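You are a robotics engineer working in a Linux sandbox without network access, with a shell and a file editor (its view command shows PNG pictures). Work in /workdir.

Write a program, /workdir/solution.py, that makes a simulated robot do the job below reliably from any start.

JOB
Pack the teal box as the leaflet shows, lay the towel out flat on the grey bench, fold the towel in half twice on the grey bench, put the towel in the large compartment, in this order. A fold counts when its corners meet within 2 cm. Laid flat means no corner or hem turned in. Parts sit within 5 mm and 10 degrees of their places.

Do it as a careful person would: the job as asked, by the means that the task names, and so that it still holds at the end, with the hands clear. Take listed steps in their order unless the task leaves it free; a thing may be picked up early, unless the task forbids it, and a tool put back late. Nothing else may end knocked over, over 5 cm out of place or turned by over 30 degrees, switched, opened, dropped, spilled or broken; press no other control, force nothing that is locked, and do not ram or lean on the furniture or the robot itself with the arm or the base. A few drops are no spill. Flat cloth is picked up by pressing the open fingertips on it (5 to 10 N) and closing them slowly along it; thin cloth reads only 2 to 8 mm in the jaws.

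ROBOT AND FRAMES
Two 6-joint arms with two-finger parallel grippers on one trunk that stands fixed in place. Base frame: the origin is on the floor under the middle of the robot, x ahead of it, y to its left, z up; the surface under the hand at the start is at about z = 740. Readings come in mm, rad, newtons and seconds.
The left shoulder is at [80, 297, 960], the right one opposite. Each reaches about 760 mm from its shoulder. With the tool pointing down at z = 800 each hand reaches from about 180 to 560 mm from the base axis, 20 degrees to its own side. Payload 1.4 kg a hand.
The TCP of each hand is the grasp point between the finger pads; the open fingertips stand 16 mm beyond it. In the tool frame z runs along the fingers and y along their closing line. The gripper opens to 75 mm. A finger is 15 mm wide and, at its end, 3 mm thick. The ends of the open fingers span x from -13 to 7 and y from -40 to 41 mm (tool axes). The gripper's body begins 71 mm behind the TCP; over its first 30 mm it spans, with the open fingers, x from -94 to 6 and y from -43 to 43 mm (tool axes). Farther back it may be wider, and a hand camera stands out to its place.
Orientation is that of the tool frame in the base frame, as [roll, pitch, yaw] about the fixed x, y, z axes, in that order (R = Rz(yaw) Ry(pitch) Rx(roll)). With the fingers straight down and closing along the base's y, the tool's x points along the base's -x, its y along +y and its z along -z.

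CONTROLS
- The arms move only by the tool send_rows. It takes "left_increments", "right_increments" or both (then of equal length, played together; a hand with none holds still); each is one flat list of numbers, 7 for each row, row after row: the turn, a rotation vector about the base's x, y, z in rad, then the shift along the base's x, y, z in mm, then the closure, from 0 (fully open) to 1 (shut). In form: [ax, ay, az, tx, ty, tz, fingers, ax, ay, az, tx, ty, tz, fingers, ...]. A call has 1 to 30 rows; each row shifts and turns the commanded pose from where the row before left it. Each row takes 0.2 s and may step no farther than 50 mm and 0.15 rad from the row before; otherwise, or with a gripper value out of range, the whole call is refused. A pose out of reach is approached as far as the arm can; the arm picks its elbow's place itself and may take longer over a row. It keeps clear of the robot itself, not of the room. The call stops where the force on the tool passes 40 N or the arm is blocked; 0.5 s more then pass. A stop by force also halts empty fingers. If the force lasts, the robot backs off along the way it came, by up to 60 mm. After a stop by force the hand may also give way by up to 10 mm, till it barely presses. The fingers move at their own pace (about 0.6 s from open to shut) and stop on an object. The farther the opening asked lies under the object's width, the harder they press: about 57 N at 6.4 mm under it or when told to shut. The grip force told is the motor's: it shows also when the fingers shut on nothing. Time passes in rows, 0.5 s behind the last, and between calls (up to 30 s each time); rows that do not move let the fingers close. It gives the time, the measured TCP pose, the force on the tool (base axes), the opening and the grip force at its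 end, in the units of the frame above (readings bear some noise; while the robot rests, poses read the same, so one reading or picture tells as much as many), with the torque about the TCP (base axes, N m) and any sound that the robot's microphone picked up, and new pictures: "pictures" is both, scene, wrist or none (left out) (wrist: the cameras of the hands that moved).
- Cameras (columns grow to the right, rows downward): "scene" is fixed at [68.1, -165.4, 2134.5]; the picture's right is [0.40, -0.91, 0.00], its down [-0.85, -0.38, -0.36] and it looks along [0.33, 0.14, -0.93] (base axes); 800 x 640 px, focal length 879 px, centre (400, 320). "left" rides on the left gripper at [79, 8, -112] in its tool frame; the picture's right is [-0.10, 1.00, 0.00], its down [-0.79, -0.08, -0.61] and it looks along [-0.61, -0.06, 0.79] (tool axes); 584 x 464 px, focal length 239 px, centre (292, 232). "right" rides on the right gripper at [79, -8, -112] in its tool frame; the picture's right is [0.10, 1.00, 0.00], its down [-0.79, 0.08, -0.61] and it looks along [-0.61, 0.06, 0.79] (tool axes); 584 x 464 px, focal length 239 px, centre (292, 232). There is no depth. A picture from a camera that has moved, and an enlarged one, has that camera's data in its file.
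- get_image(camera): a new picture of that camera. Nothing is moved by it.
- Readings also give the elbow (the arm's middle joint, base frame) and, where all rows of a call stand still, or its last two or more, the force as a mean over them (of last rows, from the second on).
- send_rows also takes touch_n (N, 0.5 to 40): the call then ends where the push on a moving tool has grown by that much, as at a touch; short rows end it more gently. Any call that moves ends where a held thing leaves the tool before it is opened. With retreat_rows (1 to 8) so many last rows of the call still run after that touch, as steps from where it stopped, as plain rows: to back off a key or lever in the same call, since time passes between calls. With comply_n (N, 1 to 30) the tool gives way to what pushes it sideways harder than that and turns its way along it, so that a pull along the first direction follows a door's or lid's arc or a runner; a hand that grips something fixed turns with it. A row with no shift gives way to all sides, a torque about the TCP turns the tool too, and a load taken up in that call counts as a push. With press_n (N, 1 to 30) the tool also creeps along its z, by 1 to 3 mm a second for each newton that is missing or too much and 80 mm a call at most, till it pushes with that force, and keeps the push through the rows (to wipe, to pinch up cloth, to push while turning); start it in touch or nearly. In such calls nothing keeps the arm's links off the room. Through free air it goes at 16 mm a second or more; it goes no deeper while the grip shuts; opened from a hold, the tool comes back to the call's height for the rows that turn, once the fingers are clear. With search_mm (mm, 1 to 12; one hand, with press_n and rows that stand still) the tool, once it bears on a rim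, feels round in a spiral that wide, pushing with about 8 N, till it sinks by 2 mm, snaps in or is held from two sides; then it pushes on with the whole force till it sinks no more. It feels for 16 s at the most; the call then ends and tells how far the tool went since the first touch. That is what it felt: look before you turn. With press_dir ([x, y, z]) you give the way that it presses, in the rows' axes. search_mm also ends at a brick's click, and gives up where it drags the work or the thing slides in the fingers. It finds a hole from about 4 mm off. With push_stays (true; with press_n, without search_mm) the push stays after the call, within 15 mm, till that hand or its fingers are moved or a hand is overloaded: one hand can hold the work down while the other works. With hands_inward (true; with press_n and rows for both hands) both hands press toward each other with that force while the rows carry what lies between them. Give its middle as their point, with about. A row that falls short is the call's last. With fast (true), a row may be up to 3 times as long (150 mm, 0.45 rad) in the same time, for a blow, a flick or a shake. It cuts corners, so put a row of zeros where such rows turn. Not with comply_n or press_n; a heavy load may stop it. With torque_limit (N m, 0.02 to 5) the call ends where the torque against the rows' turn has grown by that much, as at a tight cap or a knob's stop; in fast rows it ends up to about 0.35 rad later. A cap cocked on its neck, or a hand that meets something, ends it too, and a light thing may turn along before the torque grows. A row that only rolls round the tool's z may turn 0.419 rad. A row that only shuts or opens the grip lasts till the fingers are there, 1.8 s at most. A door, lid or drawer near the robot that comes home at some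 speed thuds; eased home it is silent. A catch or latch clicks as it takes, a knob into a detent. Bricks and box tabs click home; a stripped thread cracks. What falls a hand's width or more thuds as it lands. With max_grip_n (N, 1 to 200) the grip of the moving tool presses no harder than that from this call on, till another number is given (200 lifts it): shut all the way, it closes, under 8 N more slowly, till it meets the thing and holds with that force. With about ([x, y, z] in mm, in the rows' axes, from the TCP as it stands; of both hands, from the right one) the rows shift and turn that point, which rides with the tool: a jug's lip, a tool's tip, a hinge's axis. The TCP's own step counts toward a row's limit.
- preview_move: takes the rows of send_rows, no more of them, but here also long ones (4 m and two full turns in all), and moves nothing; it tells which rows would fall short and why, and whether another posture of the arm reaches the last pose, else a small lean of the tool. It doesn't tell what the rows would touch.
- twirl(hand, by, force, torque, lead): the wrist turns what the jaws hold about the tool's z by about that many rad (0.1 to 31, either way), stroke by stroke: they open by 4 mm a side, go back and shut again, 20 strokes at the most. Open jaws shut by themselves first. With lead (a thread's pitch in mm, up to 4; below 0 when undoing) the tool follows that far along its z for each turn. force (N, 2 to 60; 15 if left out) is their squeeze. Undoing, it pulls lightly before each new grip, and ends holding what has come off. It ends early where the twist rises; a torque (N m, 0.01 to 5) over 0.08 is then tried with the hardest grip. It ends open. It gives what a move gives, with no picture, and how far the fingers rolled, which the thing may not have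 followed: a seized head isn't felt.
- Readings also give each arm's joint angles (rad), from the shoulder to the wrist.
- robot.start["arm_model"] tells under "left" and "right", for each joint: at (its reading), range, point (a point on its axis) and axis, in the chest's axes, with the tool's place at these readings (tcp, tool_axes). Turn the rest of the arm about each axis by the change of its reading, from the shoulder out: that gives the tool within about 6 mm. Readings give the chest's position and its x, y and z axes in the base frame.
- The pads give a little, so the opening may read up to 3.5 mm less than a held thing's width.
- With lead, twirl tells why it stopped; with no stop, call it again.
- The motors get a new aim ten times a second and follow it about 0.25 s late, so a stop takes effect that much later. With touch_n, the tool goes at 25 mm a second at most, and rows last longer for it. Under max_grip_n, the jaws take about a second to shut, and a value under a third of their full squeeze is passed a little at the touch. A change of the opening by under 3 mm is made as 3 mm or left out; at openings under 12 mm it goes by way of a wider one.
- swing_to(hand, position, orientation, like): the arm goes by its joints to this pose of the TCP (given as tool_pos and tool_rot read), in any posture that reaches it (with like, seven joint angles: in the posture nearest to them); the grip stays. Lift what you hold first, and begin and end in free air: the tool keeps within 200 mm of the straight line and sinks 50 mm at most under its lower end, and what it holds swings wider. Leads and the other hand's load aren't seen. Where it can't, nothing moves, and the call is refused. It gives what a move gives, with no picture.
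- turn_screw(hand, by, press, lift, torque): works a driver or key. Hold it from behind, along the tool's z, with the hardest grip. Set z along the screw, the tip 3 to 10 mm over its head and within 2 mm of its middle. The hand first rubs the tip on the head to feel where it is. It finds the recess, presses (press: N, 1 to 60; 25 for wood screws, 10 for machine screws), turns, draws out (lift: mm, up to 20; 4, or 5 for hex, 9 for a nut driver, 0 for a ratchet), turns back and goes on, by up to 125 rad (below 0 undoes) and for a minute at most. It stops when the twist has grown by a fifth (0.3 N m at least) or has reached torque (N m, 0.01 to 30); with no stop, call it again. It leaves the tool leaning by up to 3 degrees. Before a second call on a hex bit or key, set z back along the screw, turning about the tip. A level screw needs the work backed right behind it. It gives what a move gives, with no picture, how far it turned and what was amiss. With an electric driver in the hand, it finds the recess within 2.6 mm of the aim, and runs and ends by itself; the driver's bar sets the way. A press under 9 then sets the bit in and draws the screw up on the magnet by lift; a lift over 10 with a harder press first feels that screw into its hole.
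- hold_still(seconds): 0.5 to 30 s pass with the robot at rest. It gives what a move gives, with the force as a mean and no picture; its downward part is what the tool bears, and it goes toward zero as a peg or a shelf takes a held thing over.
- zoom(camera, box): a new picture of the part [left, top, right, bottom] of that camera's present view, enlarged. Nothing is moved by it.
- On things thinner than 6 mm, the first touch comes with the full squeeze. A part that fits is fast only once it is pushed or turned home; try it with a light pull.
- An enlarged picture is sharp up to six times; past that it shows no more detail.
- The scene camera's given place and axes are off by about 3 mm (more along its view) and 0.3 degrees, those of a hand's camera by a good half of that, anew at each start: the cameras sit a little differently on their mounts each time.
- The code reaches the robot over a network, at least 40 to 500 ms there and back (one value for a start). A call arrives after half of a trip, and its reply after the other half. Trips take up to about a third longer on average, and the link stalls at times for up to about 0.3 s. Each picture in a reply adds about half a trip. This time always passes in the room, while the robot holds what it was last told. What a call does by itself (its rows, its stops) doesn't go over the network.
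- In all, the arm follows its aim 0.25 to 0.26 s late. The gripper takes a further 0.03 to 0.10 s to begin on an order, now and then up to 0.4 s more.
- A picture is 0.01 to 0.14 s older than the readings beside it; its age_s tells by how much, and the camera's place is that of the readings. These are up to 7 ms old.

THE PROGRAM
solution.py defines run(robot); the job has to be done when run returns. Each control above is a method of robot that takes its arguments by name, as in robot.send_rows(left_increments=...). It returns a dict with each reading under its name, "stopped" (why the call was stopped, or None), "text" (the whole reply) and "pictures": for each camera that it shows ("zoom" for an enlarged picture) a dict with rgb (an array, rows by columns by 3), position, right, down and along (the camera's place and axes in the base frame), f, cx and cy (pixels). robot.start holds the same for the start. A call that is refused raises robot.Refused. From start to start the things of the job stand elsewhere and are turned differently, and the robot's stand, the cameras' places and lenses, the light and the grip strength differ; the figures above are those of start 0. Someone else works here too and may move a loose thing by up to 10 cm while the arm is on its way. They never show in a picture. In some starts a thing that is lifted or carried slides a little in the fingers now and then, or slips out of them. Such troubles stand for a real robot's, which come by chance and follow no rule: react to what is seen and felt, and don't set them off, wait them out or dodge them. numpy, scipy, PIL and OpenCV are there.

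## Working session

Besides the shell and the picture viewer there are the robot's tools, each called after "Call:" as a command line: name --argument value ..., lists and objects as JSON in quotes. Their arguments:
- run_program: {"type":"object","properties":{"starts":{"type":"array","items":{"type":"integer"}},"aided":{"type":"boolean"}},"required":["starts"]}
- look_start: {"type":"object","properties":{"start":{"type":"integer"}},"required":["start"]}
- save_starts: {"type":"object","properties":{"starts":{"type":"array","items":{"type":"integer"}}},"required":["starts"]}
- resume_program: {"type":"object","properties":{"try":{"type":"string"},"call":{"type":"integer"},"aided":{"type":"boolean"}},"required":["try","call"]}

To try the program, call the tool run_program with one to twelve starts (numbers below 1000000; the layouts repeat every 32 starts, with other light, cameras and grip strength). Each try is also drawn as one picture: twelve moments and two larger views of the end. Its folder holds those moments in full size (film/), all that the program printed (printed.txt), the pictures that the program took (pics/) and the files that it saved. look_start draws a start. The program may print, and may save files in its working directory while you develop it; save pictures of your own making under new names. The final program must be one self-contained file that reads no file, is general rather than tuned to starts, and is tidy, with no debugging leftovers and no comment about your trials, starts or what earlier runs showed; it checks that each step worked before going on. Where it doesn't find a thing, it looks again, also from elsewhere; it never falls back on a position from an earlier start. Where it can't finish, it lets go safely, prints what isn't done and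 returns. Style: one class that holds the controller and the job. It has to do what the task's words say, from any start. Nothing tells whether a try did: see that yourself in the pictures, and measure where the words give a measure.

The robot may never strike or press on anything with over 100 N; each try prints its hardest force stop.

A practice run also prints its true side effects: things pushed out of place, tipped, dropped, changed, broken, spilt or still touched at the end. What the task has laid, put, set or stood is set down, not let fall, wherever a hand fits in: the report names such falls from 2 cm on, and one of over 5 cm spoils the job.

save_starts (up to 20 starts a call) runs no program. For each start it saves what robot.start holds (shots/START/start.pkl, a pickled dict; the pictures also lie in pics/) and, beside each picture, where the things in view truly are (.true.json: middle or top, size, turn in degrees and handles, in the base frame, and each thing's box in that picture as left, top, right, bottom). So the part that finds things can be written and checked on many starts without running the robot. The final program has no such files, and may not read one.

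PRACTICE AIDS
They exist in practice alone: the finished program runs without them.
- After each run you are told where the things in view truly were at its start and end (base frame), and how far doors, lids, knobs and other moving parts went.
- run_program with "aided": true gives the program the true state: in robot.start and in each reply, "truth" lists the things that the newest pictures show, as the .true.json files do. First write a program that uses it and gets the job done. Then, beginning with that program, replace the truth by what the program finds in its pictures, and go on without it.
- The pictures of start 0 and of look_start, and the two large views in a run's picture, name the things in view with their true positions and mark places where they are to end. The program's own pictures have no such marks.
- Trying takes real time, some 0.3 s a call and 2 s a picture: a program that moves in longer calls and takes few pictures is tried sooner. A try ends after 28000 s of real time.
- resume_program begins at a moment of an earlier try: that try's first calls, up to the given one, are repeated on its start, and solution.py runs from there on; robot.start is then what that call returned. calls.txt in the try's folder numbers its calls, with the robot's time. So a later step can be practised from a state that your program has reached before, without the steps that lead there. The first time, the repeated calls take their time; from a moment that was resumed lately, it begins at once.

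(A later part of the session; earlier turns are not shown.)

```bash
cd /workdir && cat src/h_towel.py src/z_run.py
```

```text
    # ------------------------------------------------------------ handling cloth

    def work_area(self):
        """The free bench beside the box: its near and far limit, the middle y of a lane across it
        and the y at which the towel is laid out and folded."""
        x, y = self.box.pose[:2, 3]
        return Record(near=max(x - 175, PLATE_FRONT + 58), far=x + 215,
                      lane=np.clip(0, y - 465, y - 360), fold=np.clip(-50, y - 510, y - 330))

    def see_towel(self):
        """The towel's shape. To a slanting scene camera raised cloth looks larger than it is, so
        a hand camera then looks from above as well."""
        self.park()
        area, above = self.work_area(), None
        middle = np.array([area.near + 150, area.lane, BENCH])
        if unit(self.scene.pose[:3, 3] - middle)[2] < 0.85:
            arm = self.arms['right' if self.scene.pose[1, 3] > area.lane else 'left']
            self.travel({arm.hand: self.hand_pose(arm, middle + (-60, 0.3 * arm.base[1], 340), 0, 20,
                                                  upright=10)})
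            above = self.hand_view(arm, arm.gains)
            self.csnap(arm)  #dbg
            self.park()
        corner, size = np.round(self.box.pose[:2, 3]) - (240, 760), np.array([520, 900])
        view = self.scene_view(rectangle(*(corner + size / 2), *(size - 80), BENCH))
        shape = (towel_shape(view, corner, tuple(size), above)
                 or self.look_around(lambda other: towel_shape(other, MAP_CORNER, (800, 1500))))
        self.sketch(view, shape)  #dbg
        if shape is None:
            raise Setback('the towel is not in sight')
        return shape

    def sketch(self, view=None, shape=None, tag=''):  #dbg
        import os, pickle; os.makedirs('ov', exist_ok=True)  #dbg
        corner, size = np.round(self.box.pose[:2, 3]) - (240, 660), (500, 780)  #dbg
        view = view or self.scene_view(rectangle(*(corner + np.divide(size, 2)), *size, BENCH))  #dbg
        im = np.uint8(np.clip(top_view(view, view.image, corner, size, 1.0, 743)[::-1, ::-1, ::-1] * 1.35, 0, 255)).copy()  #dbg
        px = lambda p: (int(size[1] - 1 - p[1] + corner[1]), int(size[0] - 1 - p[0] + corner[0]))  #dbg
        T = next((t for t in self.truth or [] if t['name'] == 'towel'), None)  #dbg
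        if shape: cv2.polylines(im, [np.int32([px(c) for c in shape.corners])], True, (255, 255, 0), 1); tag = f'{shape.share:.2f} {shape.size.round()} D{shape.span:.0f}'; self.note('SHAPE', tag, [round(s.miss) for s in sides_of(shape)], round(apex_of(shape)[1]))  #dbg
        for i, c in enumerate(T['own_corners'] if T else []):  #dbg
            u = px(cast(view, project(view, np.array(c)), 743)); cv2.circle(im, u, 3, (0, 255, 0), -1); cv2.putText(im, str(i), u, 0, .7, (0, 255, 0), 2)  #dbg
        if T: self.note('TOWEL', np.int32(T['own_corners']).tolist(), T['lies_open'], T['top_z'])  #dbg
        cv2.putText(im, f"{self.reply['t']:.0f} {tag}", (3, 34), 0, 1.2, (0, 255, 255), 3); cv2.imwrite(f"ov/{self.reply['t']:06.1f}t.jpg", im)  #dbg
        if shape: pickle.dump({k: v for k, v in vars(self).items() if k not in ('robot', 'reply', 'scene')}, open(f"st_{self.reply['t']:.0f}.pkl", 'wb'))  #dbg

    def hand_pose(self, arm, tip, yaw=None, freedom=0, lean=0.0, upright=45):
        """A pose in reach and clear of the box, with the fingertips at tip.

        Its heading is within freedom degrees of yaw, and the fingers lean to the left by lean.
        """
        tip = np.array(tip, float)
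        yaw = heading(tip - arm.base) if yaw is None else yaw
        most = np.interp(tip[2], (BENCH + 10, BENCH + 90), (55, 100))
        turns, tilts = np.array(list(itertools.product(range(-freedom, freedom + 1, 10),
                                                       np.arange(-20, most, 5)))).T
        tools = np.array([level_pose(*tip, yaw + turn * DEG) @ pose(turn=rotation((lean, 0, 0)))
                          @ tool_pose((0, 0, 0), 0, tilt * DEG) @ pose(-TIP)
                          for turn, tilt in zip(turns, tilts)])
        q = joints_for(arm, tools)
        room = slack(arm, q) / DEG
        points = hand_points(50) @ tools[:, :3, :3].transpose(0, 2, 1) + tools[:, None, :3, 3]
        heights = heights_at(self.obstacles, points)
        heights[points[..., 0] < PLATE_FRONT + 15] = PLATE_TOP + 10
        touching = ((heights > BENCH + 10) & (points[..., 2] < heights + 8)).any(1)
        cost = ((turns / 30) ** 2 + (tilts / upright) ** 2 + 2 * (q[:, 4] - np.pi / 2) ** 2
                + (q[:, 5] / 2) ** 2 + np.maximum(12 - room, 0) ** 2 / 12 + 15 * touching
                + 100 * (room < 2))
        if cost.min() > 100:
            raise Setback(f'the {arm.hand} hand does not reach the towel there')
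        return tools[cost.argmin()]

    def tip(self, arm):
        return transform(self.tool(arm), TIP)

    def carry(self, ways, step=20.0):
        """Take the hands that hold cloth through their lists of poses, in step with each other."""
        paths = {hand: [] for hand in ways}
        tools = [[self.tool(self.arms[hand]), *way] for hand, way in ways.items()]
        for legs in zip(*(zip(way, way[1:]) for way in tools)):
            count = max(len(line(start @ pose(TIP), end @ pose(TIP), step)) for start, end in legs)
            for hand, leg in zip(ways, legs):
                paths[hand] += tip_line(self.arms[hand], *leg, count)
        self.move(paths)
        self.note('carried', *[np.r_[self.tip(self.arms[h]), self.tip(self.arms[h]) - transform(w[-1], TIP), self.arms[h].width].round(1) for h, w in ways.items()])  #dbg
        if any(self.arms[hand].width < THINNEST for hand in ways):
            raise Setback('the towel slipped out of the fingers')

    def corner_seen(self, arm, guess, outward, thickness=LAYER):
        """Where the hand camera sees the corner near guess that sticks out in these directions.

        One direction gives the very tip; two give the point where the two edges meet.
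        """
        outward, corner = np.array(outward), np.round(guess) - 60
        view = self.hand_view(arm, arm.gains)
        points = np.argwhere(towel_mask(view, corner, (121, 121), thickness)) + corner
        points = points[np.linalg.norm(points - guess, axis=1) < 60]
        found = points[(points @ outward.sum(0)).argsort()[-4:]].mean(0) if len(points) > 80 else None
        im = cv2.resize(np.uint8(np.clip(view.image[:, :, ::-1] * 1.3, 0, 255)), None, fx=1, fy=1)  #dbg
        for p, c in ((guess, (255, 255, 0)), (guess if found is None else found, (0, 255, 255))): cv2.circle(im, tuple(np.int32(project(view, np.r_[p, 743]).clip(-999, 999))), 4, c, 2)  #dbg
        cv2.imwrite(f"ov/{self.reply['t']:06.1f}{arm.hand[0]}h.jpg", im[::-1, ::-1])  #dbg
        if found is None or len(outward) == 2 and np.linalg.norm(found - guess) > 50:
            raise Setback('the towel is not where it was')
        if len(outward) == 2:
            near = points[np.linalg.norm(points - found, axis=1) < 25]
            found = np.percentile(near @ outward.T, 99, axis=0) @ outward
        self.note('corner', arm.hand, found, found - guess)  #dbg
        return found

    def press(self, hands, openings):
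        """Press the fingertips down while the fingers go through these openings."""
        rows = [value for opening in openings for value in (0, 0, 0, 0, 0, 0, 1 - opening / OPEN)]
        self.read(self.robot.send_rows(**{hand + '_increments': rows for hand in hands},
                                       press_n=PINCH_FORCE, press_dir=[0, 0, -1], max_grip_n=200))
        self.note('press', *[np.r_[self.tip(self.arms[h]), self.arms[h].width, self.reply[h + '_ft_force'][2]].round(1) for h in hands], self.reply['stopped'])  #dbg

    def pinch(self, tools, thickness=LAYER):
        """Press the open fingers on the cloth and shut them; returns where they first touched."""
        arms = [self.arms[hand] for hand in tools]
        for arm in arms:
            above = shifted(tools[arm.hand], UP * (thickness + 6))
            self.approach(arm, above, 3.0, TIP, tries=2)
            if np.linalg.norm(gap(above, self.tool(arm))[3:5]) > 10:
                raise Setback(f'the {arm.hand} hand does not get to the towel')
        for _ in range(3):
            self.press(tools, [arms[0].opening] * 8)
            if min(self.reply[hand + '_ft_force'][2] for hand in tools) > 0.7 * PINCH_FORCE:
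                break
        touches = [self.tip(arm)[:2] for arm in arms]
        self.press(tools, [*np.linspace(arms[0].opening, 0, 8)[1:], 0])
        if self.reply['stopped']:
            self.press(tools, [0, 0])
        for arm in arms:
            arm.opening = 0.0
            self.anchor(arm)
        if min(arm.width for arm in arms) < THINNEST:
            self.misses += 1
            raise Setback('the fingers did not catch the towel')
        return touches

    def take_corners(self, grips, opening, thickness=LAYER):
        """Pinch the towel at corners. A grip has the corner, its outward directions, the shift
        from it to the fingertips, the heading and how far that may be missed."""
        tools = {}
        for hand, (corner, _, shift, yaw, freedom) in grips.items():
            arm = self.arms[hand]
            arm.opening = opening
            tools[hand] = self.hand_pose(arm, (*(corner + shift), BENCH + 3), yaw, freedom)
        self.travel({hand: shifted(tool, UP * 55) for hand, tool in tools.items()})
        for hand, (corner, outward, *_) in grips.items():
            seen = self.corner_seen(self.arms[hand], corner, outward, thickness)
            tools[hand] = shifted(tools[hand], np.r_[seen - corner, 0])
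        self.pinch(tools, thickness)

    def take_tips(self, tips):
        """Scoop up all layers at these tips, given by hand; after a miss, farther in."""
        depth, grips = (26, 38)[self.misses % 2], {}
        for hand, tip in tips.items():
            yaw = lined_up(tip.inward, heading(tip.point - self.arms[hand].base[:2]))
            grips[hand] = (tip.point, [-tip.inward], depth * tip.inward, yaw, 90)
        self.take_corners(grips, 64.0)

    def take_hem(self, side, freedom=0):
        """Pinch both ends of a hem, closing along it; returns the span that draws it taut."""
        along = unit(side.ends[0] - side.ends[1])
        self.take_corners({hand: (end, [-side.inward, sign * along], 4 * side.inward - 15 * sign * along,
                                  lined_up(side.inward, 0), freedom)
                           for (hand, sign), end in zip(SIDES.items(), side.ends)}, 46.0)
        return np.linalg.norm(np.subtract(*map(self.tip, self.arms.values()))) + 24

    def take_middle(self, arm, shape):
        """Pinch the towel anywhere, for want of a tip that can be got at."""
        spot = shape.points[np.linalg.norm(shape.points - shape.centre, axis=1).argmin()]
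        tool, arm.opening = self.hand_pose(arm, (*spot, BENCH + 3), None, 90), 70.0
        self.travel({arm.hand: shifted(tool, UP * 75)})
        self.pinch({arm.hand: tool}, 40)

    def hem_way(self, span, y, places, turns=(0, 0), freedom=0):
        """Poses for both hands that hold a hem across the bench at these places (x, z)."""
        return {hand: [self.hand_pose(self.arms[hand], (x, y + sign * span / 2, z), turn,
                                      max(freedom, 10 * (z > BENCH + 200))) for x, z in places]
                for (hand, sign), turn in zip(SIDES.items(), turns)}

    def lift_hem(self, span, y, x, turns=(0, 0), freedom=0):
        """Lift what both hands hold until it hangs free, above the place (x, y)."""
        start = np.mean([self.tip(arm)[0] for arm in self.arms.values()])
        way = self.hem_way(span, y, [((start + x) / 2, BENCH + 220), (x, BENCH + 320)], turns, freedom)
        self.carry({hand: [shifted(self.tool(self.arms[hand]), UP * 45), *way[hand]] for hand in way}, 25)

    def hem_turns(self):
        """The hands' headings once the line between them is turned to run across the bench."""
        turn = heading(np.subtract(*map(self.tip, self.arms.values()))) - np.pi / 2
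        return [wrap(heading(-self.tool(arm)[:, 0]) - turn) for arm in self.arms.values()]

    def release(self, hands, opening=36.0):
        self.set_fingers({hand: opening for hand in hands}, 2)
        tools = {hand: self.tool(self.arms[hand]) for hand in hands}
        self.move({hand: line(tool, shifted(tool, lift_of(tool)), 12) for hand, tool in tools.items()})

    def drop_towel(self):
        """Free the hands; what they still hold is first lowered to the bench."""
        area = self.work_area()
        holding = [arm for arm in self.arms.values() if arm.opening == 0 and arm.width > THINNEST
                   and self.tip(arm)[2] > BENCH + 45]
        with contextlib.suppress(Setback):
            ways = {}
            for arm in holding:
                x, y, z = self.tip(arm)
                x, y = np.clip((x, y), (area.near + 80, area.lane - 190), (area.far - 130, area.lane + 190))
                if len(holding) == 1 and z > BENCH + 160:
                    y = area.lane
                ways[arm.hand] = [self.hand_pose(arm, (x, y, height), None, 90)
                                  for height in (z, BENCH + 30)]
            if ways:
                self.carry(ways)
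        with contextlib.suppress(Setback):
            self.release([hand for hand, arm in self.arms.items() if arm.opening == 0] or HANDS, 50.0)

    # ------------------------------------------------------------ laying out and folding

    def draw_out(self, shape):
        """Hang the towel from one tip and draw it across the bench: its far end is a corner."""
        area = self.work_area()
        away = shape.centre if self.last_grip is None else self.last_grip
        tip = tip_at(shape, shape.outline[np.linalg.norm(shape.outline - away, axis=1).argmax()])
        self.tries['tip'] += 1
        awkward = self.tries['tip'] > 3 or self.in_box(tip.point) or self.in_box(shape.centre)
        hand = 'left' if (shape.centre if awkward else tip.point)[1] > area.lane / 2 else 'right'
        arm, sign, x = self.arms[hand], SIDES[hand], area.near + 120
        self.folds = self.last_grip = None
        if awkward:
            self.tries['tip'] = 0
            self.take_middle(arm, shape)
        else:
            self.take_tips({hand: tip})
        self.tries.clear()
        reach = np.sqrt(HIGH_REACH ** 2 - (x - arm.base[0]) ** 2)
        start = area.lane - sign * min(235, reach - abs(arm.base[1] - area.lane))
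        end, here = area.lane + sign * 215, self.tip(arm)
        places = [(*here[:2], BENCH + 110), (*(here[:2] + shape.centre) / 2, BENCH + 300)]
        places += [(x, start + share * (end - start), BENCH + z) for share, z in (
            (0.02, 440), (0.02, 412), (0.27, 365), (0.6, 220), (0.88, 60), (1, 10))]
        way = [self.hand_pose(arm, place, None, 20) for place in places]
        self.carry({hand: way[:3]}, 28)
        self.carry({hand: way[3:]}, 25)
        self.last_grip = self.tip(arm)[:2]
        self.release([hand], 50.0)

    def take_pair(self, shape, points):
        points = sorted(points, key=lambda point: -point[1])
        self.take_tips({hand: tip_at(shape, point) for hand, point in zip(HANDS, points)})

    def lay_triangle(self, shape):
        """Stretch the towel between two opposite corners and lay it down folded along that line."""
        area = self.work_area()
        self.take_pair(shape, shape.ends)
        turns, x, span = self.hem_turns(), area.near + 50, 378
        self.lift_hem(span, area.lane, x + 20, turns, 60)
        self.carry(self.hem_way(span, area.lane, [(x, BENCH + 230), (x + 135, BENCH + 90),
                                                  (x + 235, BENCH + 12)], turns, 60))
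        self.release(HANDS)

    def lay_open(self, span, inward, freedom, comb=False):
        """Lift the towel by the hem that is held and lay it down, drawing it over the bench.

        To comb it, it is first drawn the other way, face down, so that a flap on top falls open.
        """
        area, turns = self.work_area(), self.hem_turns()
        nearest = max(area.near - 45, PLATE_FRONT + 60)
        ways = [(min(area.far - 5, HIGH_REACH), area.near + 12), (nearest, min(nearest + 360, area.far - 5))]
        if left_of(inward) @ np.subtract(*map(self.tip, self.arms.values()))[:2] < 0:
            ways.reverse()
        laying, combing = ([(start + share * (end - start), BENCH + z) for share, z in LAYING]
                           for start, end in ways)
        places = combing[:7] + [(combing[8][0], BENCH + 150)] + laying if comb else laying
        self.lift_hem(span, area.fold, places[0][0], turns, freedom)
        while getattr(self, 'stepwise', 0) and len(places) > 2: self.sketch(tag='way'); self.carry(self.hem_way(span, area.fold, places[1:2], turns, freedom), 18); places = places[1:]  #dbg
        self.carry(self.hem_way(span, area.fold, places[1:], turns, freedom), 18)
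        self.release(HANDS)

    def open_triangle(self, shape, apex):
        """Take a side of the triangle by its very edge, so as to catch one layer at the apex."""
        sides = [side_between(shape, end, apex) for end in shape.ends]
        sides.sort(key=lambda side: abs(side.length - TOWEL) - 100 * abs(side.inward[0]))
        side = sides[self.tries['triangle'] % 2 if abs(sides[1].inward[0]) > 0.55 else 0]
        self.tries['triangle'] += 1
        span = self.take_hem(side, 20)
        if self.arms[HANDS[np.linalg.norm(side.ends - apex, axis=1).argmin()]].width > TWO_LAYERS:
            raise Setback('the fingers caught two layers')
        self.lay_open(span, side.inward, 20, comb=True)

    def spread_out(self, shape):
        """Take the towel one step nearer to lying flat."""
        apex, height = apex_of(shape)
        tries, mostly_open = self.tries, shape.share > 0.68
        stretched = shape.span > 375 and not mostly_open
        if mostly_open and tries['open'] < 5:
            wanted = (-1, 1)[tries['open'] % 3 == 1]
            side = min((side for side in sides_of(shape) if abs(side.inward[0]) > 0.6),
                       key=lambda side: side.miss - 14 * wanted * side.inward[0])
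            tries['open'] += 1
            self.note('ACT', 'open%d%s' % (np.sign(side.inward[0]), 'p' * int(side.miss >= 22)))  #dbg
            if side.miss < 22:
                self.lay_open(self.take_hem(side, 20), side.inward, 20, comb=shape.share < 0.8)
            else:
                self.take_pair(shape, side.ends)
                self.lay_open(264, side.inward, 180, comb=shape.share < 0.8)
        elif stretched and height > 160 and tries['triangle'] < 4:
            self.note('ACT', 'tri')  #dbg
            self.open_triangle(shape, apex)
        elif (stretched and np.ptp(shape.ends[:, 1]) > 200 and tries['diagonal'] < 2
              and tries['triangle'] < 2):
            tries['diagonal'] += 1
            self.note('ACT', 'diag')  #dbg
            self.lay_triangle(shape)
        else:
            self.note('ACT', 'draw')  #dbg
            self.draw_out(shape)

    def fold_once(self, shape):
        """Lay the far half down away from the robot, and bring the held hem back over it."""
        area = self.work_area()
        span = self.take_hem(max(sides_of(shape), key=lambda side: side.inward[0]))
        x, y = max(area.near - 60, PLATE_FRONT + 55), area.fold
        self.lift_hem(span, y, x)
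        places = [(x + ahead, BENCH + z) for ahead, z in (
            (10, 305), (60, 272), (125, 232), (215, 175), (300, 90), (235, 95), (180, 74))]
        self.carry(self.hem_way(span, y, places), 15)
        corners = [self.corner_seen(self.arms[hand], np.array([x + 110, y + sign * TOWEL / 2]),
                                    [(-1, 0), (0, sign)]) for hand, sign in SIDES.items()]
        middle, along = np.mean(corners, 0) - (0, 2), unit(corners[0] - corners[1])
        inward = -left_of(along)
        if abs(np.linalg.norm(corners[0] - corners[1]) - TOWEL) > 25:
            raise Setback('the lower half of the towel does not lie flat')
        self.carry({hand: [self.hand_pose(self.arms[hand], (*(
            middle + sign * along * (span / 2 - 5) + ahead * inward), BENCH + z), heading(inward))
            for ahead, z in ((45, 52), (8, 38), (4, 20))] for hand, sign in SIDES.items()}, 6)
        self.release(HANDS, 30.0)

    def take_edge(self, arm, side, layers, opening):
        """Pinch all layers in the middle of a side, with the outer finger on the bench.

        Returns where the inner finger came down: along the side from its near end, and inward.
        """
        near, far = sorted(side.ends, key=lambda end: end[0])
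        along, thickness = unit(far - near), layers * LAYER
        arm.opening = opening
        self.travel({arm.hand: self.hand_pose(arm, (*(near + 40 * along), BENCH + 75), heading(along), 40)})
        corner = self.corner_seen(arm, near, [-along, -side.inward], thickness)
        spot = corner + (side.length / 2 - 3) * along + (opening / 2 - 12) * side.inward
        lean = np.sign(left_of(along) @ side.inward) * (4 + 1.5 * layers) * DEG
        tool = self.hand_pose(arm, (*spot, BENCH + 3), heading(along), 0, lean, 25)
        self.glide(arm, shifted(tool, UP * 50))
        touch = self.pinch({arm.hand: tool}, thickness + 4)[0] - corner
        return touch @ along, touch @ side.inward + opening / 2

    def fold_twice(self, shape):
        """Turn the left end of the folded towel over onto its right end."""
        arm = self.arms['right']
        ends = sorted(sides_of(shape), key=lambda side: side.length)[:2]
        left, right = sorted(ends, key=lambda side: side.inward[1])
        inward, along = left.inward, left_of(left.inward)
        aside, depth = self.take_edge(arm, left, 2, 48.0)
        self.note('material', aside, depth)  #dbg
        start, corner = self.tip(arm)[:2], min(right.ends, key=lambda end: end[0])
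        offset = (aside + 6) * along - (depth - 3) * inward

        def arc(places):
            return {arm.hand: [self.hand_pose(arm, (*(start + share * (corner + offset - start)), BENCH + z),
                                              heading(along), 0, lean * DEG, 12) for share, z, lean in places]}

        self.carry(arc([(0.07, 32, 0), (0.3, 75, 7), (0.5, 90, 15), (0.78, 75, 22)]), 12)
        corner = self.corner_seen(arm, corner, [-along, inward], 2 * LAYER)
        self.carry(arc([(0.92, 55, 25), (1, 38, 25)]), 8)
        self.release([arm.hand], 40.0)
        outer = self.corner_seen(arm, corner, [-along, inward], 2 * LAYER) - corner
        self.note('OUTER', outer @ along, outer @ inward)  #dbg

    def stow(self, shape):
        """Draw the folded towel by its spine over the box's wall into the large compartment.

        All layers trail taut behind the fingers, so they stay in line.
        """
        arm = self.arms['left']
        side = min(sides_of(shape), key=lambda side: side.inward[1])
        aside, depth = self.take_edge(arm, side, 4, 50.0)
        self.note('material', aside, depth)  #dbg
        here = self.tip(arm)
        way = [self.hand_pose(arm, here + (*(ahead * side.inward), z), heading(left_of(side.inward)))
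               for ahead, z in ((0, 35), (-20, 75))]
        end = self.box.pose @ pose((LARGE_X + aside + 5 - side.length / 2, 0, FLOOR))
        way += [self.hand_pose(arm, transform(end, (0, y, z)), heading(end[:, 0]), 0, 0, 15)
                for y, z in ((-190, 95), (-90, 105), (-30, 95), (15, 65), (38, 42), (52, 26))]
        self.carry({arm.hand: way[:4]}, 10); self.sketch(tag='wall'); self.csnap(arm); way = way[4:]  #dbg
        self.carry({arm.hand: way}, 10)
        self.csnap(arm)  #dbg
        self.release([arm.hand], 44.0)

    def csnap(self, arm):  #dbg
        cv2.imwrite(f"ov/{self.reply['t']:06.1f}{arm.hand[0]}z.jpg", cv2.convertScaleAbs(self.robot.get_image(camera=arm.hand)['pictures'][arm.hand]['rgb'][::-1, ::-1, ::-1], alpha=1.3))  #dbg

    def in_box(self, point):
        local = transform(np.linalg.inv(self.box.pose), (*point, BENCH))
        return (np.abs(local[:2]) < np.array(BOX_SIZE[:2]) / 2).all()

    def is_stowed(self, shape):
        """Whether the towel lies folded within the walls of the large compartment."""
        local = transform(np.linalg.inv(self.box.pose), np.c_[shape.corners, np.zeros(4)])
        self.note('STOWED?', local[:, :2].T - [[LARGE_X], [0]])  #dbg
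        return (np.abs(local[:, :2] - (LARGE_X, 0)).max() < BOX_SIZE[1] / 2
                and 120 < shape.size[0] and shape.size[1] < FOLDED_SIZES[2][1][1])

    def towel_step(self, shape):
        """Take the step that is due by the looks of the towel; returns whether none is left."""
        if self.in_box(shape.centre):
            if self.folds == 2 and self.is_stowed(shape):
                return True
            self.draw_out(shape)
            return False
        if is_folded(shape, 0):
            self.folds = 0
        elif self.folds in (0, 1) and is_folded(shape, self.folds + 1):
            self.folds += 1
        elif self.folds is not None and not is_folded(shape, self.folds):
            self.folds = None
        self.tries[self.folds] += 1
        self.note('STEP', self.folds, dict(self.tries))  #dbg
        if self.folds is None:
            self.spread_out(shape)
        elif self.tries[self.folds] > 3:
            self.draw_out(shape)
        else:
            (self.fold_once, self.fold_twice, self.stow)[self.folds](shape)
        return False

    def do_towel(self, steps=26):
        self.obstacles = grown(height_map(self.known(), np.zeros(MAP_SHAPE), slope=60), 8)
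        for _ in range(steps):
            try:
                if self.towel_step(self.see_towel()):
                    return
            except Setback as setback:
                print(setback)
                self.note('SETBACK', setback)  #dbg
                self.drop_towel()
        raise Setback('the towel does not lie folded in the box')

    # ------------------------------------------------------------ the whole job

    def work(self):
        steps = [('packing the box', self.pack), ('folding and stowing the towel', self.do_towel),
                 ('the last check of the box', self.pack)]
        try:
            for arm in self.arms.values():
                self.anchor(arm)
            while steps:
                steps[0][1]()
                steps.pop(0)
            print('Done: the box is packed and the folded towel lies in it.')
        except (Setback, self.robot.Refused) as reason:
            print(f"Not done: {', '.join(name for name, _ in steps)} ({reason}).")
            with contextlib.suppress(Setback, self.robot.Refused):
                for arm in self.arms.values():
                    self.put_back(arm)
                self.park()


def run(robot):
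    np.set_printoptions(precision=1, suppress=True, linewidth=200)  #dbg
    try: GiftPacker(robot).work()  #dbg
    except Exception as e: import traceback; print(repr(e), traceback.format_exc()[-700:])  #dbg
    return  #dbg
    GiftPacker(robot).work()
```

```bash
cd /workdir && cat src/d_cloth.py src/d_plan.py; cat dev/xr.py dev/xr.txt dev/xlog.py dev/ed.py dev/st.py dev/fe.py
```

```text
# ---------------------------------------------------------------- the towel's shape

def left_of(direction):
    return np.array([-direction[1], direction[0]])


def towel_mask(view, corner, size, thickness):
    """The largest patch of towel on a map with 1 mm cells, less what its thickness adds."""
    like = likeness(view, 'towel')
    seen = np.minimum(*[top_view(view, like, corner, size, 1.0, BENCH + z) for z in (1, thickness)])
    seen = cv2.morphologyEx(np.uint8(seen > 0.4), cv2.MORPH_CLOSE, np.ones((5, 5)))
    count, labels, stats, _ = cv2.connectedComponentsWithStats(seen)
    return labels == (1 + stats[1:, 4].argmax() if count > 1 else -1)


def bare_bench(view, corner, size):
    """The cells of such a map that a hand camera sees to be well clear of the towel."""
    bare = np.float32((likeness(view, 'towel') < 0.2) & (view.image.mean(2) > 60))
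    for frame, centre, half in view.riders:
        pixels = project(view, transform(view.pose @ frame, block_corners(centre, half)))
        cv2.fillConvexPoly(bare, cv2.convexHull(np.int32(pixels)), 0)
    return top_view(view, cv2.erode(bare, np.ones((9, 9))), corner, size, 1.0, BENCH + 3) > 0.5


def towel_shape(view, corner, size, above=None):
    """What a picture shows of the towel: its points, its outline and the rectangle around it."""
    possible = True if above is None else ~bare_bench(above, corner, size)
    mask = towel_mask(view, corner, size, LAYER) & possible
    if mask.sum() < 0.08 * TOWEL ** 2 or mask.sum() > mask[2:-2, 2:-2].sum():
        return None
    slab = mask & towel_mask(view, corner, size, min(LAYER * TOWEL ** 2 / mask.sum(), 4 * LAYER))
    points = np.argwhere(mask) + corner
    outline = max(cv2.findContours(np.uint8(mask), cv2.RETR_EXTERNAL, cv2.CHAIN_APPROX_NONE)[0],
                  key=len)[:, 0, ::-1] + corner
    spans = np.linalg.norm(outline[::3, None] - outline[::3], axis=2)
    ends = outline[::3][list(np.unravel_index(spans.argmax(), spans.shape))]
    corners = cv2.boxPoints(cv2.minAreaRect(np.float32(np.argwhere(slab) + corner))).astype(float)
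    return Record(points=points, outline=outline, centre=points.mean(0), ends=ends, corners=corners,
                  share=slab.sum() / TOWEL ** 2, span=spans.max(),
                  size=np.sort(np.linalg.norm(corners[:2] - corners[1:3], axis=1)))


def side_between(shape, a, b):
    """A side of the towel: its left and right end, and by how much the cloth misses them."""
    across, ends = left_of(unit(b - a)), np.array([a, b] if a[1] > b[1] else [b, a])
    misses = [np.linalg.norm(shape.outline - end, axis=1).min() for end in ends]
    return Record(ends=ends, length=np.linalg.norm(b - a), miss=max(misses),
                  inward=across * np.sign(across @ (shape.centre - a)))


def sides_of(shape):
    """The sides of the rectangle around the towel."""
    return [side_between(shape, shape.corners[i - 1], shape.corners[i]) for i in range(4)]


def is_folded(shape, times):
    """Whether the towel lies neatly, folded so many times."""
    least, most, miss = FOLDED_SIZES[times]
    return (np.all((least <= shape.size) & (shape.size <= most))
            and max(side.miss for side in sides_of(shape)) < miss
            and shape.share * TOWEL ** 2 > 0.86 * shape.size.prod())


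def tip_at(shape, point):
    """The tip of cloth next to a point, and the direction that leads into it."""
    point = shape.outline[np.linalg.norm(shape.outline - point, axis=1).argmin()]
    near = shape.points[np.linalg.norm(shape.points - point, axis=1) < 45]
    return Record(point=point, inward=unit(near.mean(0) - point))


def apex_of(shape):
    """The outline's farthest point from the line between its ends, and how far that is."""
    heights = np.abs((shape.outline - shape.ends[0]) @ left_of(unit(shape.ends[1] - shape.ends[0])))
    return shape.outline[heights.argmax()], heights.max()


# ---------------------------------------------------------------- planning

def grasps(kind):
    """Ways to hold a thing: the tool's pose in its frame, the width met and a cost."""
    found = []
    if kind == 'inlay':
        webs = [(21.5, 0, 0, 18), (21.5, 47, 0, 18), (21.5, -47, 0, 18), (-21.5, 31.5, 0, 18),
                (-21.5, -31.5, 0, 18), (-0.5, 70.5, 90, 15), (-0.5, -70.5, 90, 15)]
        for (x, y, yaw, width), flip, tilt in itertools.product(webs, (0, 180), range(-10, 56, 5)):
            depth = np.interp(tilt, (30, 55), (11, 6.5))
            tip = transform(level_pose(x, y, 10 - depth, (yaw + flip) * DEG),
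                            (0.22 * tilt - 2.7, 0, 0))
            tool = tool_pose(tip, (yaw + flip) * DEG, tilt * DEG) @ pose((0, 0, -16))
            found.append((tool, width, abs(y) / 60 + ((tilt - 15) / 22) ** 2))
    else:
        sides = [(0, 26)] if kind == 'bottle' else [(0, 42), (90, 24)]
        for (yaw, width), tilt in itertools.product(sides, range(-105, 106, 5)):
            height, back = (9, 7) if kind == 'bottle' else (11, 9)
            tool = tool_pose(UP * height, yaw * DEG, tilt * DEG) @ pose((0, 0, -back))
            found.append((tool, width, min(((tilt - 5) / 35) ** 2, 2.0)))
    return [Record(tool=tool, width=width, cost=cost) for tool, width, cost in found]


def symmetries(kind):
    """The turns that leave a thing looking the same."""
    if kind == 'bottle':
        return np.array([level_pose(0, 0, 0, yaw * DEG) for yaw in range(0, 360, 15)])
    flips = [np.pi * axis for axis in np.eye(3)] if kind == 'soap' else []
    return np.array([pose(turn=rotation(turn)) for turn in [np.zeros(3), *flips]])


def map_cells(points):
    return (np.asarray(points)[..., :2] - MAP_CORNER) / MAP_CELL


def heights_at(heights, points):
    cells = np.clip(np.rint(map_cells(points)).astype(int), 0, np.array(MAP_SHAPE) - 1)
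    return heights[cells[..., 0], cells[..., 1]]


def grown(heights, margin):
    size = 2 * round(margin / MAP_CELL) + 1
    return cv2.dilate(heights, cv2.getStructuringElement(cv2.MORPH_ELLIPSE, (size, size)))


def footprint(points):
    mask = np.zeros(MAP_SHAPE, np.uint8)
    cells = np.int32(map_cells(points)[:, ::-1] * 16)
    return cv2.fillConvexPoly(mask, cv2.convexHull(cells), 1, shift=4) > 0


def height_map(things, cloth, but=None, slope=0):
    """Heights of cloth and of the things; a slope keeps the hands off what stands behind."""
    x, y = np.indices(MAP_SHAPE) * MAP_CELL + MAP_CORNER[:, None, None]
    behind = np.max([thing.pose[0, 3] + (170 if thing.kind == 'box' else 50)
                     - (thing.kind != 'box') * np.maximum(np.abs(y - thing.pose[1, 3]) - 110, 0)
                     for thing in things], 0)
    inward = cv2.distanceTransform(np.uint8(cloth), cv2.DIST_L2, 3) * MAP_CELL
    heights = BENCH + np.maximum(2 * (x - behind - slope), np.clip(inward - 12, 0, 50))
    for thing in things:
        for frame, centre, half in solid_blocks(thing) if thing is not but else []:
            corners = transform(frame, block_corners(centre, half))
            heights = np.maximum(heights, footprint(corners) * corners[:, 2].max())
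    return heights.astype(np.float32)


def lift_of(tools):
    """The shift from a grasp to the pose above it; it leads away from the robot's plate."""
    forward_share = np.clip((PLATE_FRONT + 75 - tools[..., 0, 3]) / 100, 0, 0.6)
    return HOVER * np.stack([forward_share, 0 * forward_share, 0 * forward_share + 1], -1)


def grasp_costs(arm, states, kind, options, maps, spare):
    """For each resting pose and grasp the cost, and the symmetric twin of the pose that has it."""
    twins = np.array(states)[:, None] @ symmetries(kind)
    costs = np.full((len(states), len(options), twins.shape[1]), np.inf)
    for j, grasp in enumerate(options):
        tools = twins @ grasp.tool
        where = np.nonzero((np.abs(tools[..., 2, 1]) < 0.35) & (tools[..., 2, 2] < -0.4))
        tools = tools[where]
        above = tools.copy()
        above[:, :3, 3] += lift_of(tools)
        q = joints_for(arm, tools)
        room = np.minimum(slack(arm, q), slack(arm, joints_for(arm, above)))
        keep = room > 2.5 * DEG
        tools, q, room = tools[keep], q[keep], room[keep]
        points = hand_points(grasp.width + spare) @ tools[:, :3, :3].transpose(0, 2, 1)
        points += tools[:, None, :3, 3]
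        cost = (np.clip(1 - room / (9 * DEG), 0, 1) ** 2 * 3 + (q[:, 5] / 2.5) ** 2
                + (q[:, 4] - np.pi / 2) ** 2 + 8 * np.abs(tools[:, 2, 1]))
        by_plate = (points[..., 2] > PLATE_BOTTOM) & (points[..., 2] < PLATE_TOP + 20)
        ahead = np.where(by_plate, points[..., 0] - arm.errors[6] - PLATE_FRONT, np.inf).min(1)
        cost += np.where(ahead < 0, np.inf, np.clip(2 - ahead / 12, 0, 2))
        for heights, lowest, price in maps:
            cost += np.where((points[..., 2] - heights_at(heights, points)).min(1) < lowest, price, 0)
        costs[where[0][keep], j, where[1][keep]] = cost
    return costs.min(2), twins[np.arange(len(states))[:, None], costs.argmin(2)]


def cheapest_route(costs, extras, goal):
    """The moves (column, from, to) to the goal from any state before it; costs is state by column."""
    totals, routes = np.full(len(costs), np.inf), {state: [] for state in range(goal)}
    totals[:goal] = 0
    for _ in range(4):
        leaving = totals[:, None] + costs
        sources = leaving.argmin(0)
        arriving = leaving.min(0) + costs + extras
        earlier = dict(routes)
        for state in np.nonzero(arriving.min(1) < totals)[0]:
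            column = arriving[state].argmin()
            routes[state] = earlier[sources[column]] + [(column, sources[column], state)]
        totals = np.minimum(totals, arriving.min(1))
    return totals[goal], routes.get(goal)
"""resume harness: reads /workdir/dev/xr.txt: state path, steps, folds"""
from main import *
import pickle, os, traceback, glob
np.set_printoptions(precision=1, suppress=True, linewidth=200)
def run(robot):
    cfg={}; exec(open('/workdir/dev/xr.txt').read(),cfg)
    s=GiftPacker.__new__(GiftPacker)
    vars(s).update(scene_lift=0.0,folds=None,last_grip=None,tries=collections.Counter(),misses=0)
    vars(s).update(pickle.load(open(glob.glob('/workdir/runs/'+cfg['state'])[0],'rb'))); s.robot=robot; s.read(robot.start); s.scene_view(); os.makedirs('ov',exist_ok=True)
    for a in s.arms.values():
        if not getattr(a,'gains',None) is not None: a.gains=s.hand_view(a).gains
    try:
        if 'pre' in cfg: cfg['pre'](s)
        s.do_towel(cfg['steps'])
    except Setback: s.see_towel()
    except Exception as e: print(repr(e),traceback.extract_tb(e.__traceback__)[-1]); s.note(traceback.format_exc())
state='042_start0/st_773.pkl'; steps=0
def pre(s):
    import main as m
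    s.stepwise=1
    for w in (1,-1):
        sh=s.see_towel()
        side=max(m.sides_of(sh),key=lambda d:w*d.inward[0])
        s.lay_open(s.take_hem(side,20),side.inward,20)
from main import *
import main
np.set_printoptions(precision=1, suppress=True, linewidth=200)
class Stop(BaseException): pass
class G(GiftPacker):
    def drive(s, commands, rest=0, **o):
        super().drive(commands, rest, **o)
        a=s.arms['left']
        s.note('lead',(a.command-a.q)/DEG,'q',a.q/DEG,'lag',a.lag/DEG,'slack',min(slack(a,c) for c in commands.get('left',[a.q]))/DEG,[k for k in s.reply if not k.startswith(('left','right','chest'))], s.reply['text'][:150].replace('\n',' '))
        if s.reply['t']>275: raise Stop
def run(robot):
    try: G(robot).work()
    except Stop: pass
def sub(f,a,b):
    s=open('/workdir/src/'+f).read(); assert a in s,(f,a); open('/workdir/src/'+f,'w').write(s.replace(a,b))
def between(f,a,b,new):
    s=open('/workdir/src/'+f).read(); i=s.index(a); j=s.index(b,i) if b else len(s); open('/workdir/src/'+f,'w').write(s[:i]+new+s[j:])
"""st.py runprefix: per-step summary"""
import sys,glob,re,ast,numpy as np
for d in sorted(glob.glob('/workdir/runs/'+sys.argv[1]+'*')):
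    out=[];sh=None;T=None
    try: L=open(d+'/log.txt').read().split('\n')
    except: continue
    for i,l in enumerate(L):
        w=l.split(' ',2)
        if len(w)<3: continue
        if w[1]=='SHAPE':
            m=re.match(r'([\d.]+) \[ ?(\d+)\. +(\d+)\.\] D(\d+) (\[.*\]) (\d+)',w[2]); sh,a,b,D,miss,h=m.groups(); miss=max(eval(miss))
            m=re.match(r'\d+ TOWEL (\[\[.*\]\]) ([\d.]+)',L[i+1]); e=''
            if m:
                c=np.array(eval(m[1]))[:,:2]; dd=np.linalg.norm(c[:,None]-c,axis=2)
                if .4<float(sh)<.6 and int(b)<330 and int(a)<180: e=' e%d'%np.sort(dd,1)[:,1].max()
                if float(sh)<.3 and int(b)<200: e=' E%d'%dd.max()
            out.append(f'\n' if False else f'| {w[0]} {sh[1:]} {a}x{b} m{miss}{e}')
        if w[1]=='ACT': out.append(w[2])
        if w[1]=='STEP' and w[2][0]!='N': out.append('F'+w[2][0])
        if w[1]=='SETBACK': out.append('!'+w[2][-28:] if 'stopped' not in w[2] else '!'+w[2][35:75])
    print(d[-11:],' '.join(out))
"""fe.py runglob...: signed fold errors"""
import glob,re,sys,numpy as np
np.set_printoptions(linewidth=200)
for d in sorted(sum((glob.glob('/workdir/runs/'+a+'*') for a in sys.argv[1:]),[])):
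    L=open(d+'/log.txt').read().split('\n'); idx=[i for i,l in enumerate(L) if ' SHAPE ' in l]; order=None
    C=lambda k: np.array(eval(re.search(r'\[\[.*\]\]',L[k+1])[0]))
    for a,b in zip(idx,idx[1:]):
        st=[l.split()[2] for l in L[a:b] if ' STEP ' in l]
        if not st or st[0]=='None' or 'TOWEL' not in L[a+1]: continue
        sb=[l[-30:] for l in L[a:b] if 'SETBACK' in l]; c0,c=C(a),C(b); f=lambda v:'(%d,%d)'%tuple(v[:2])
        w=[re.findall(r'\[(.*?)\]',l) for l in L[a:b] if ' carried ' in l]; w=[x.split()[-1] for x in w[0]] if w else ''
        mat=[l.split(' ',2)[2] for l in L[a:b] if ' material ' in l]
        if st[0]=='0':
            near=np.argsort(c0[:,0]); far=near[2:]; near=near[:2]; nl,nr=near[np.argsort(-c0[near,1])]; fl,fr=far[np.argsort(-c0[far,1])]; order=(fl,nl,nr,fr)
            print(d[-11:],L[a].split()[0],'F1 top-bottom L',f(c[nl]-c[fl]),'R',f(c[nr]-c[fr]),w,sb,L[b].split(' ',2)[2][:32])
        else:
            o=order or np.argsort(c[:,2]); dd=np.linalg.norm(c[:,None,:2]-c[:,:2],axis=2)
            print(' '*11,L[a].split()[0],'F2' if st[0]=='1' else 'ST',*[f(c[k]-c[o[0]]) for k in o[1:]],'E%d'%dd.max(),w,mat,sb,L[b].split(' ',2)[2][:32])
```

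```bash
cd /workdir/runs/045_start10 && cat printed.txt | head -40; grep -v -E ' (track|find|preview|seat|errors) ' log.txt | cut -c1-190 | sed -n 10,150p
```

```text
the inlay does not go into its place
the box is not where it was
the box is not where it was
no hand reaches the green
no hand reaches the green
no hand reaches the green
no hand reaches the green
no hand reaches the green
the arm was stopped: stopped in row 4 (left hand): the force on the tool passed its limit at 40 N (the readings are from after the stop); the commanded pose is now the measured one
the cream does not go into its place
the fingers did not get hold of the pink
the fingers did not get hold of the pink
the fingers did not get hold of the pink
the fingers did not get hold of the pink
the fingers did not get hold of the pink
no hand reaches the green
no hand reaches the green
no hand reaches the green
no hand reaches the green
no hand reaches the green
Not done: packing the box, folding and stowing the towel, the last check of the box (the green is not in its place).
95 look right [0.4 0.4 0.  0.4 1.1 3.5] {'box': (419, 0.76), 'inlay': (74, 1.0), 'red': (115, 1.0), 'green': (64, 0.84), 'blue': (122, 1.0), 'orange': (113, 1.0), 'cream': (164, 0.87), 'pink
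104 plan inlay 2 0.64 [('left', 90, 0, [544.0, 378.0, 754.0], 0)]
111 look left [ 0.2  0.3  0.2 -2.2  1.3  0.4] {'box': (66, 1.0), 'inlay': (398, 1.0), 'green': (85, 0.89), 'blue': (84, 0.8)}
114 approach [ 0.9  2.1 -2.6]
114 look left [ 0.1  0.3  0.1 -2.   0.4  0.7] {'box': (44, 1.0), 'inlay': (357, 1.0), 'green': (97, 0.79), 'blue': (83, 0.72)}
117 approach [ 0.8 -1.6 -0.8]
120 grip 17.4 19.7
120 hold 331 0.93 [-0.  -0.  -0.2 -0.2  0.1  0.1] 17.4
120 look left [ 0.1  0.5  0.  -1.9  0.2  1.3] {'box': (22, 0.86), 'green': (112, 0.83), 'blue': (100, 0.84)}
126 hold 331 0.88 [ 0.  -0.1  0.  -0.   0.   0.1] 17.4
126 look left [-0.1 -0.2 -0.   0.1 -0.4  0.1] {'box': (137, 0.99), 'green': (49, 1.0), 'pink': (14, 1.0)}
129 approach [5.7 0.1 5.8]
132 approach [-1.1 -1.1 -1.8]
134 approach [-2.6  0.9 -5. ]
137 approach [ 3.3 -0.   1.1]
138 stage (27, 3, 1) [ 0.1 -1.  -0.8] [-2.8 -0.3  0.4]
140 stage (26, -1.5, 1) [ 1.9  1.4 -4.8] [2.2 1.5 0. ]
141 stage (25, -1.5, 0.7) [4.3 0.  2.9] [-2.3 -0.1  0.3]
142 stage (23, -1, 0.35) [4.3 0.6 3.8] [-2.7 -1.   1.7]
144 stage (17, -0.5) [ 8.1  1.  11.6] [-4.4 -0.9  2.8]
146 stage (9,) [7.4 0.2 8.9] [-1.7 -0.8  5.2]
146 not in [-0.   0.   0.  -0.3  3.4 69.5]
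149 hold 332 0.33 [-0.1 -1.  -0.  -0.5 -0.  -2.2] 17.4
149 slid? 306 0.93 [ -0.1 -12.1  -0.    1.4   0.1   5. ] 176.67 -3.79
149 look left [-0.1 -0.  -0.1 -0.1 -0.5 -0.2] {'box': (127, 0.97), 'green': (40, 1.0), 'pink': (3, 0.81)}
151 approach [ 0.2 -0.6 -1.1]
153 stage (27, 3, 1) [-0.6  0.8  1.3] [ 0.5 -0.5  0.6]
154 stage (26, -1.5, 1) [ 2.   0.3 -6.7] [ 3.6  2.  -0.4]
156 stage (25, -1.5, 0.7) [2.1 0.3 1.6] [-1.9 -0.7 -0.3]
157 stage (23, -1, 0.35) [2.7 0.2 1.8] [-2.7 -1.   0.3]
159 stage (17, -0.5) [ 3.5  0.1 11.2] [-3.8 -0.8  2.6]
161 stage (9,) [ 2.9  0.  14.9] [-3.1 -1.6  7.1]
161 not in [-0.  -0.2 -0.   5.3  0.  61.8]
163 hold 302 0.86 [-0.3 -3.5 -0.1 -0.6  0.1  1.7] 17.4
163 look left [-0.3 -0.  -0.1  0.1 -0.9 -0.4] {'box': (131, 0.97), 'green': (69, 1.0), 'pink': (54, 1.0)}
166 approach [5.  0.8 4.9]
168 approach [ 0.5 -1.5 -3. ]
171 approach [-3.   0.4 -1.6]
173 approach [ 0.5 -0.   0.4]
175 stage (27, 3, 1) [1.3 0.2 1.9] [-0.8 -0.4  0.6]
176 stage (26, -1.5, 1) [ 0.5  1.7 -6.6] [ 4.1  1.2 -1.4]
178 stage (25, -1.5, 0.7) [ 2.2 -0.1  0.8] [-3.   0.3 -0.7]
179 stage (23, -1, 0.35) [0.4 1.5 1.9] [-2.7 -0.8  0.1]
181 stage (17, -0.5) [ 3.1 -0.8 11.2] [-4.2 -1.3  3.6]
183 stage (9,) [ 1.9  0.4 14.8] [-1.6 -0.1  8.7]
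183 not in [-0.  -0.1 -0.  -1.7  0.5 59.9]
186 hold 305 0.43 [-0.6 -1.9 -0.2 -1.3 -0.1 -1. ] 17.4
186 slid? 305 0.94 [ -0.3 -10.5  -0.1   1.4  -0.1   2.5] 178.48 6.41
186 look left [-0.3 -0.  -0.1  0.2 -1.1 -0.4] {'box': (137, 0.98), 'green': (74, 1.0), 'pink': (58, 0.93)}
188 approach [4.  0.6 5. ]
191 approach [-1.1  0.4 -2. ]
193 approach [-0.3  0.1 -0.9]
195 stage (27, 3, 1) [-2.1  0.2 -3.6] [0.7 0.1 0.8]
196 stage (26, -1.5, 1) [ 1.3  3.  -5.9] [ 3.1  1.1 -0.3]
197 stage (25, -1.5, 0.7) [ 0.1 -0.7 -0.3] [-3.9 -0.6 -0.4]
199 stage (23, -1, 0.35) [1.7 0.  3. ] [-4.2 -2.   0.5]
200 stage (17, -0.5) [ 3.   0.2 12.1] [-3.8 -1.5  2.7]
202 stage (9,) [ 6.4  0.5 19.2] [-3.  -0.7  4.8]
202 not in [-0.  -0.1  0.   0.7 -0.2 59.1]
205 hold 306 0.95 [-0.  -0.3 -0.1 -0.2 -0.   0.2] 17.4
205 look left [-0.3 -0.2 -0.1 -0.2 -1.1 -1.4] {'box': (141, 0.99), 'green': (79, 1.0), 'pink': (67, 0.82), 'purple': (18, 1.0)}
207 approach [ 4.2 -0.5  0.5]
210 approach [-0.7  0.5  1.3]
211 stage (27, 3, 1) [-0.6 -1.5 -2.7] [-0.6  0.5  0.7]
213 stage (26, -1.5, 1) [ 0.5  1.4 -6.2] [ 2.7  0.9 -1.2]
214 stage (25, -1.5, 0.7) [1.3 1.6 2.3] [-4.1 -0.6 -0.6]
216 stage (23, -1, 0.35) [ 0.1 -0.8 -0.5] [-3.1 -0.6  0.6]
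217 stage (17, -0.5) [0.6 0.3 1. ] [-3.9 -1.3  0.2]
219 stage (9,) [ 4.3 -0.4  5.4] [-1.6 -1.5  1.4]
219 not in [ 0.  -0.   0.   2.3  1.4 58.7]
222 SETBACK the inlay does not go into its place
225 hold 303 0.93 [ 0.3  0.7 -0.1 -0.  -0.   0.1] 17.4
225 look left [-0.7 -0.1 -0.3  1.9 -2.1 -0.9] {'box': (52, 0.08), 'green': (116, 0.05), 'blue': (120, 0.0)}
229 hold 294 0.99 [ 2.4  2.7 -0.   0.5  0.4 -2. ] 17.4
229 look left [ 0.3  0.1  0.2 -0.2  2.8  0.8] {'box': (38, 0.63), 'green': (115, 0.08), 'blue': (116, 0.97)}
243 plan inlay 2 0.63 [('left', 90, 0, [540.0, 377.0, 754.0], 0)]
251 look left [ 0.1 -0.1  0.2 -0.6 -0.3  1.1] {'box': (28, 0.82), 'inlay': (390, 1.0), 'blue': (15, 0.87)}
253 approach [-18.   11.1  12.3]
257 approach [-4.5 -0.6 13.4]
261 approach [-3.5 -1.1  5.8]
265 approach [-4.5  2.6 -2.3]
265 look left [ 0.  -0.   0.1 -0.5 -0.6 -0. ] {'box': (31, 0.77), 'inlay': (372, 1.0), 'green': (11, 1.0), 'blue': (38, 0.71)}
267 approach [-36.5  13.6 -12.3]
273 approach [-44.4   6.7 -11.5]
279 approach [-8.9  5.4  7.6]
285 approach [12.8 -1.1  6.3]
288 grip 17.9 20.3
288 hold 177 0.34 [-0.7 -0.1  2.5 -5.3  3.  -0.4] 17.9
288 slid? 171 0.47 [ 0.1 18.9 -3.  -2.4 -2.6 -6.7] 11.14 -17.63
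288 look left [-0.  -0.1  0.1  0.3 -0.1  1.8] {'box': (40, 0.78), 'green': (63, 0.95), 'blue': (109, 0.94), 'pink': (17, 0.97)}
296 hold 302 0.28 [ 0.8  0.5 -0.1 -0.   0.3 -2. ] 17.4
296 slid? 319 0.49 [ 0.4 -2.  -0.4  0.   0.1 -7.1] 58.3 -10.86
296 look left [-0.1 -0.2  0.  -0.3 -0.3  1.2] {'box': (121, 0.58)}
299 hold 315 0.53 [-2.2 -0.2  0.7 -0.1  0.1 -5.8] 17.9
299 slid? 316 0.53 [-2.2 -0.3  0.7 -0.1  0.1 -5.8] 49.29 43.31
299 look left [-0.3  0.   0.   0.6 -0.1  0.2] {'box': (123, 0.66)}
302 hold 323 0.53 [-1.  -0.2  0.1 -0.1  0.1 -6.5] 17.4
302 slid? 323 0.53 [-1.  -0.3  0.1 -0.1  0.1 -6.5] 68.78 62.3
302 look left [ 0.   0.  -0.  -0.7 -0.2  0.3] {'box': (123, 0.72)}
305 hold 322 0.5 [-0.9 -0.4  0.2 -0.1  0.1 -6.5] 17.4
305 slid? 322 0.5 [-0.9 -0.5  0.3 -0.1  0.1 -6.5] 59.81 52.78
305 look left [-0.2  0.1  0.   0.2 -0.1 -0.1] {'box': (119, 0.66)}
310 approach [-21.5  -2.8  19.5]
314 approach [-11.7  -6.1  10.8]
318 approach [-11.1  -1.5  -2.4]
322 approach [3.9 0.8 4.8]
324 stage (27, 3, 1) [-1.1 -0.9  4.7] [ 0.8 -0.4 -0.7]
326 stage (26, -1.5, 1) [ 4.8 -3.4  6. ] [ 2.3  0.4 -0.7]
329 stage (25, -1.5, 0.7) [-2.8 -1.8  1.7] [ 0.3 -0.5 -1.7]
332 stage (23, -1, 0.35) [-2.8 -3.5  3.8] [-0.5  0.2  0.4]
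334 stage (17, -0.5) [-4.5 -4.  10.7] [-0.9 -0.6  0. ]
336 stage (9,) [ 7.4  0.6 20.1] [ 0.2 -1.5  1.2]
336 not in [ 0.1 -0.2 -0.  15.2 -1.5 42.2]
338 hold 321 0.53 [-0.8 -0.6  0.3 -0.1  0.1 -6.3] 17.4
338 slid? 322 0.53 [-0.8 -0.7  0.2 -0.1  0.  -6.3] 70.25 62.46
338 look left [ 0.2  0.2 -0.4 -1.5  0.2  0.5] {'box': (122, 0.37)}
338 SETBACK the box is not where it was
344 hold 312 0.5 [-0.7 -0.7  0.4 -0.2  0.  -6.7] 17.4
344 slid? 307 0.63 [-0.2 20.  -0.5 -1.9 -0.6 -6.8] 64.52 51.96
344 look left [ 0.1 -0.1  0.   0.9  0.2  1.2] {'box': (29, 0.34), 'green': (15, 0.93), 'blue': (57, 0.86)}
348 hold 163 0.55 [ 0.9 -0.2 -0.2 -0.1  0.  -7.6] 17.4
348 slid? 163 0.56 [ 0.9 -0.4 -0.3 -0.1  0.1 -7.7] 36.5 27.65
348 look left [ 0.   0.  -0.1 -0.2 -0.6  2.7] {'box': (16, 0.5), 'green': (46, 0.97), 'blue': (91, 0.92)}
361 plan inlay 2 0.76 [('left', 90, 0, [572.0, 381.0, 754.0], 4)]
369 look left [ 0.   0.   0.2 -0.9  0.3 -0.2] {'box': (24, 0.83), 'inlay': (391, 1.0)}
371 approach [-16.5   9.5  13.2]
375 approach [-6.3  0.9 18.1]
380 approach [ 1.9 -2.3  9.3]
384 approach [ 0.5 -1.8  3.8]
384 look left [ 0.1  0.2  0.  -1.7  0.2  0.5] {'box': (40, 0.75), 'inlay': (347, 1.0), 'blue': (2, 0.5)}
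386 approach [-0.8  2.2  7.2]
389 approach [-7.6  2.8  6.3]
393 approach [-12.2   2.5   7. ]
397 approach [-3.9  1.1  5. ]
399 grip 17.6 19.5
399 hold 317 0.92 [ 1.1  0.1  0.3  4.   0.4 -0.4] 17.6
399 look left [ 0.  -0.   0.  -0.1  0.1  0. ] {'box': (9, 0.89)}
406 hold 317 0.79 [ 0.  -0.   0.   0.  -0.   0.1] 17.6
406 look left [-0.  -0.3  0.   0.2 -0.   1.2] {'box': (110, 0.94)}
409 hold 325 0.86 [-3.5 -0.9 -1.4 -0.5 -0.8  2.6] 17.9
409 look left [-0.1 -0.1  0.  -0.5 -0.2  0.6] {'box': (111, 0.81)}
```

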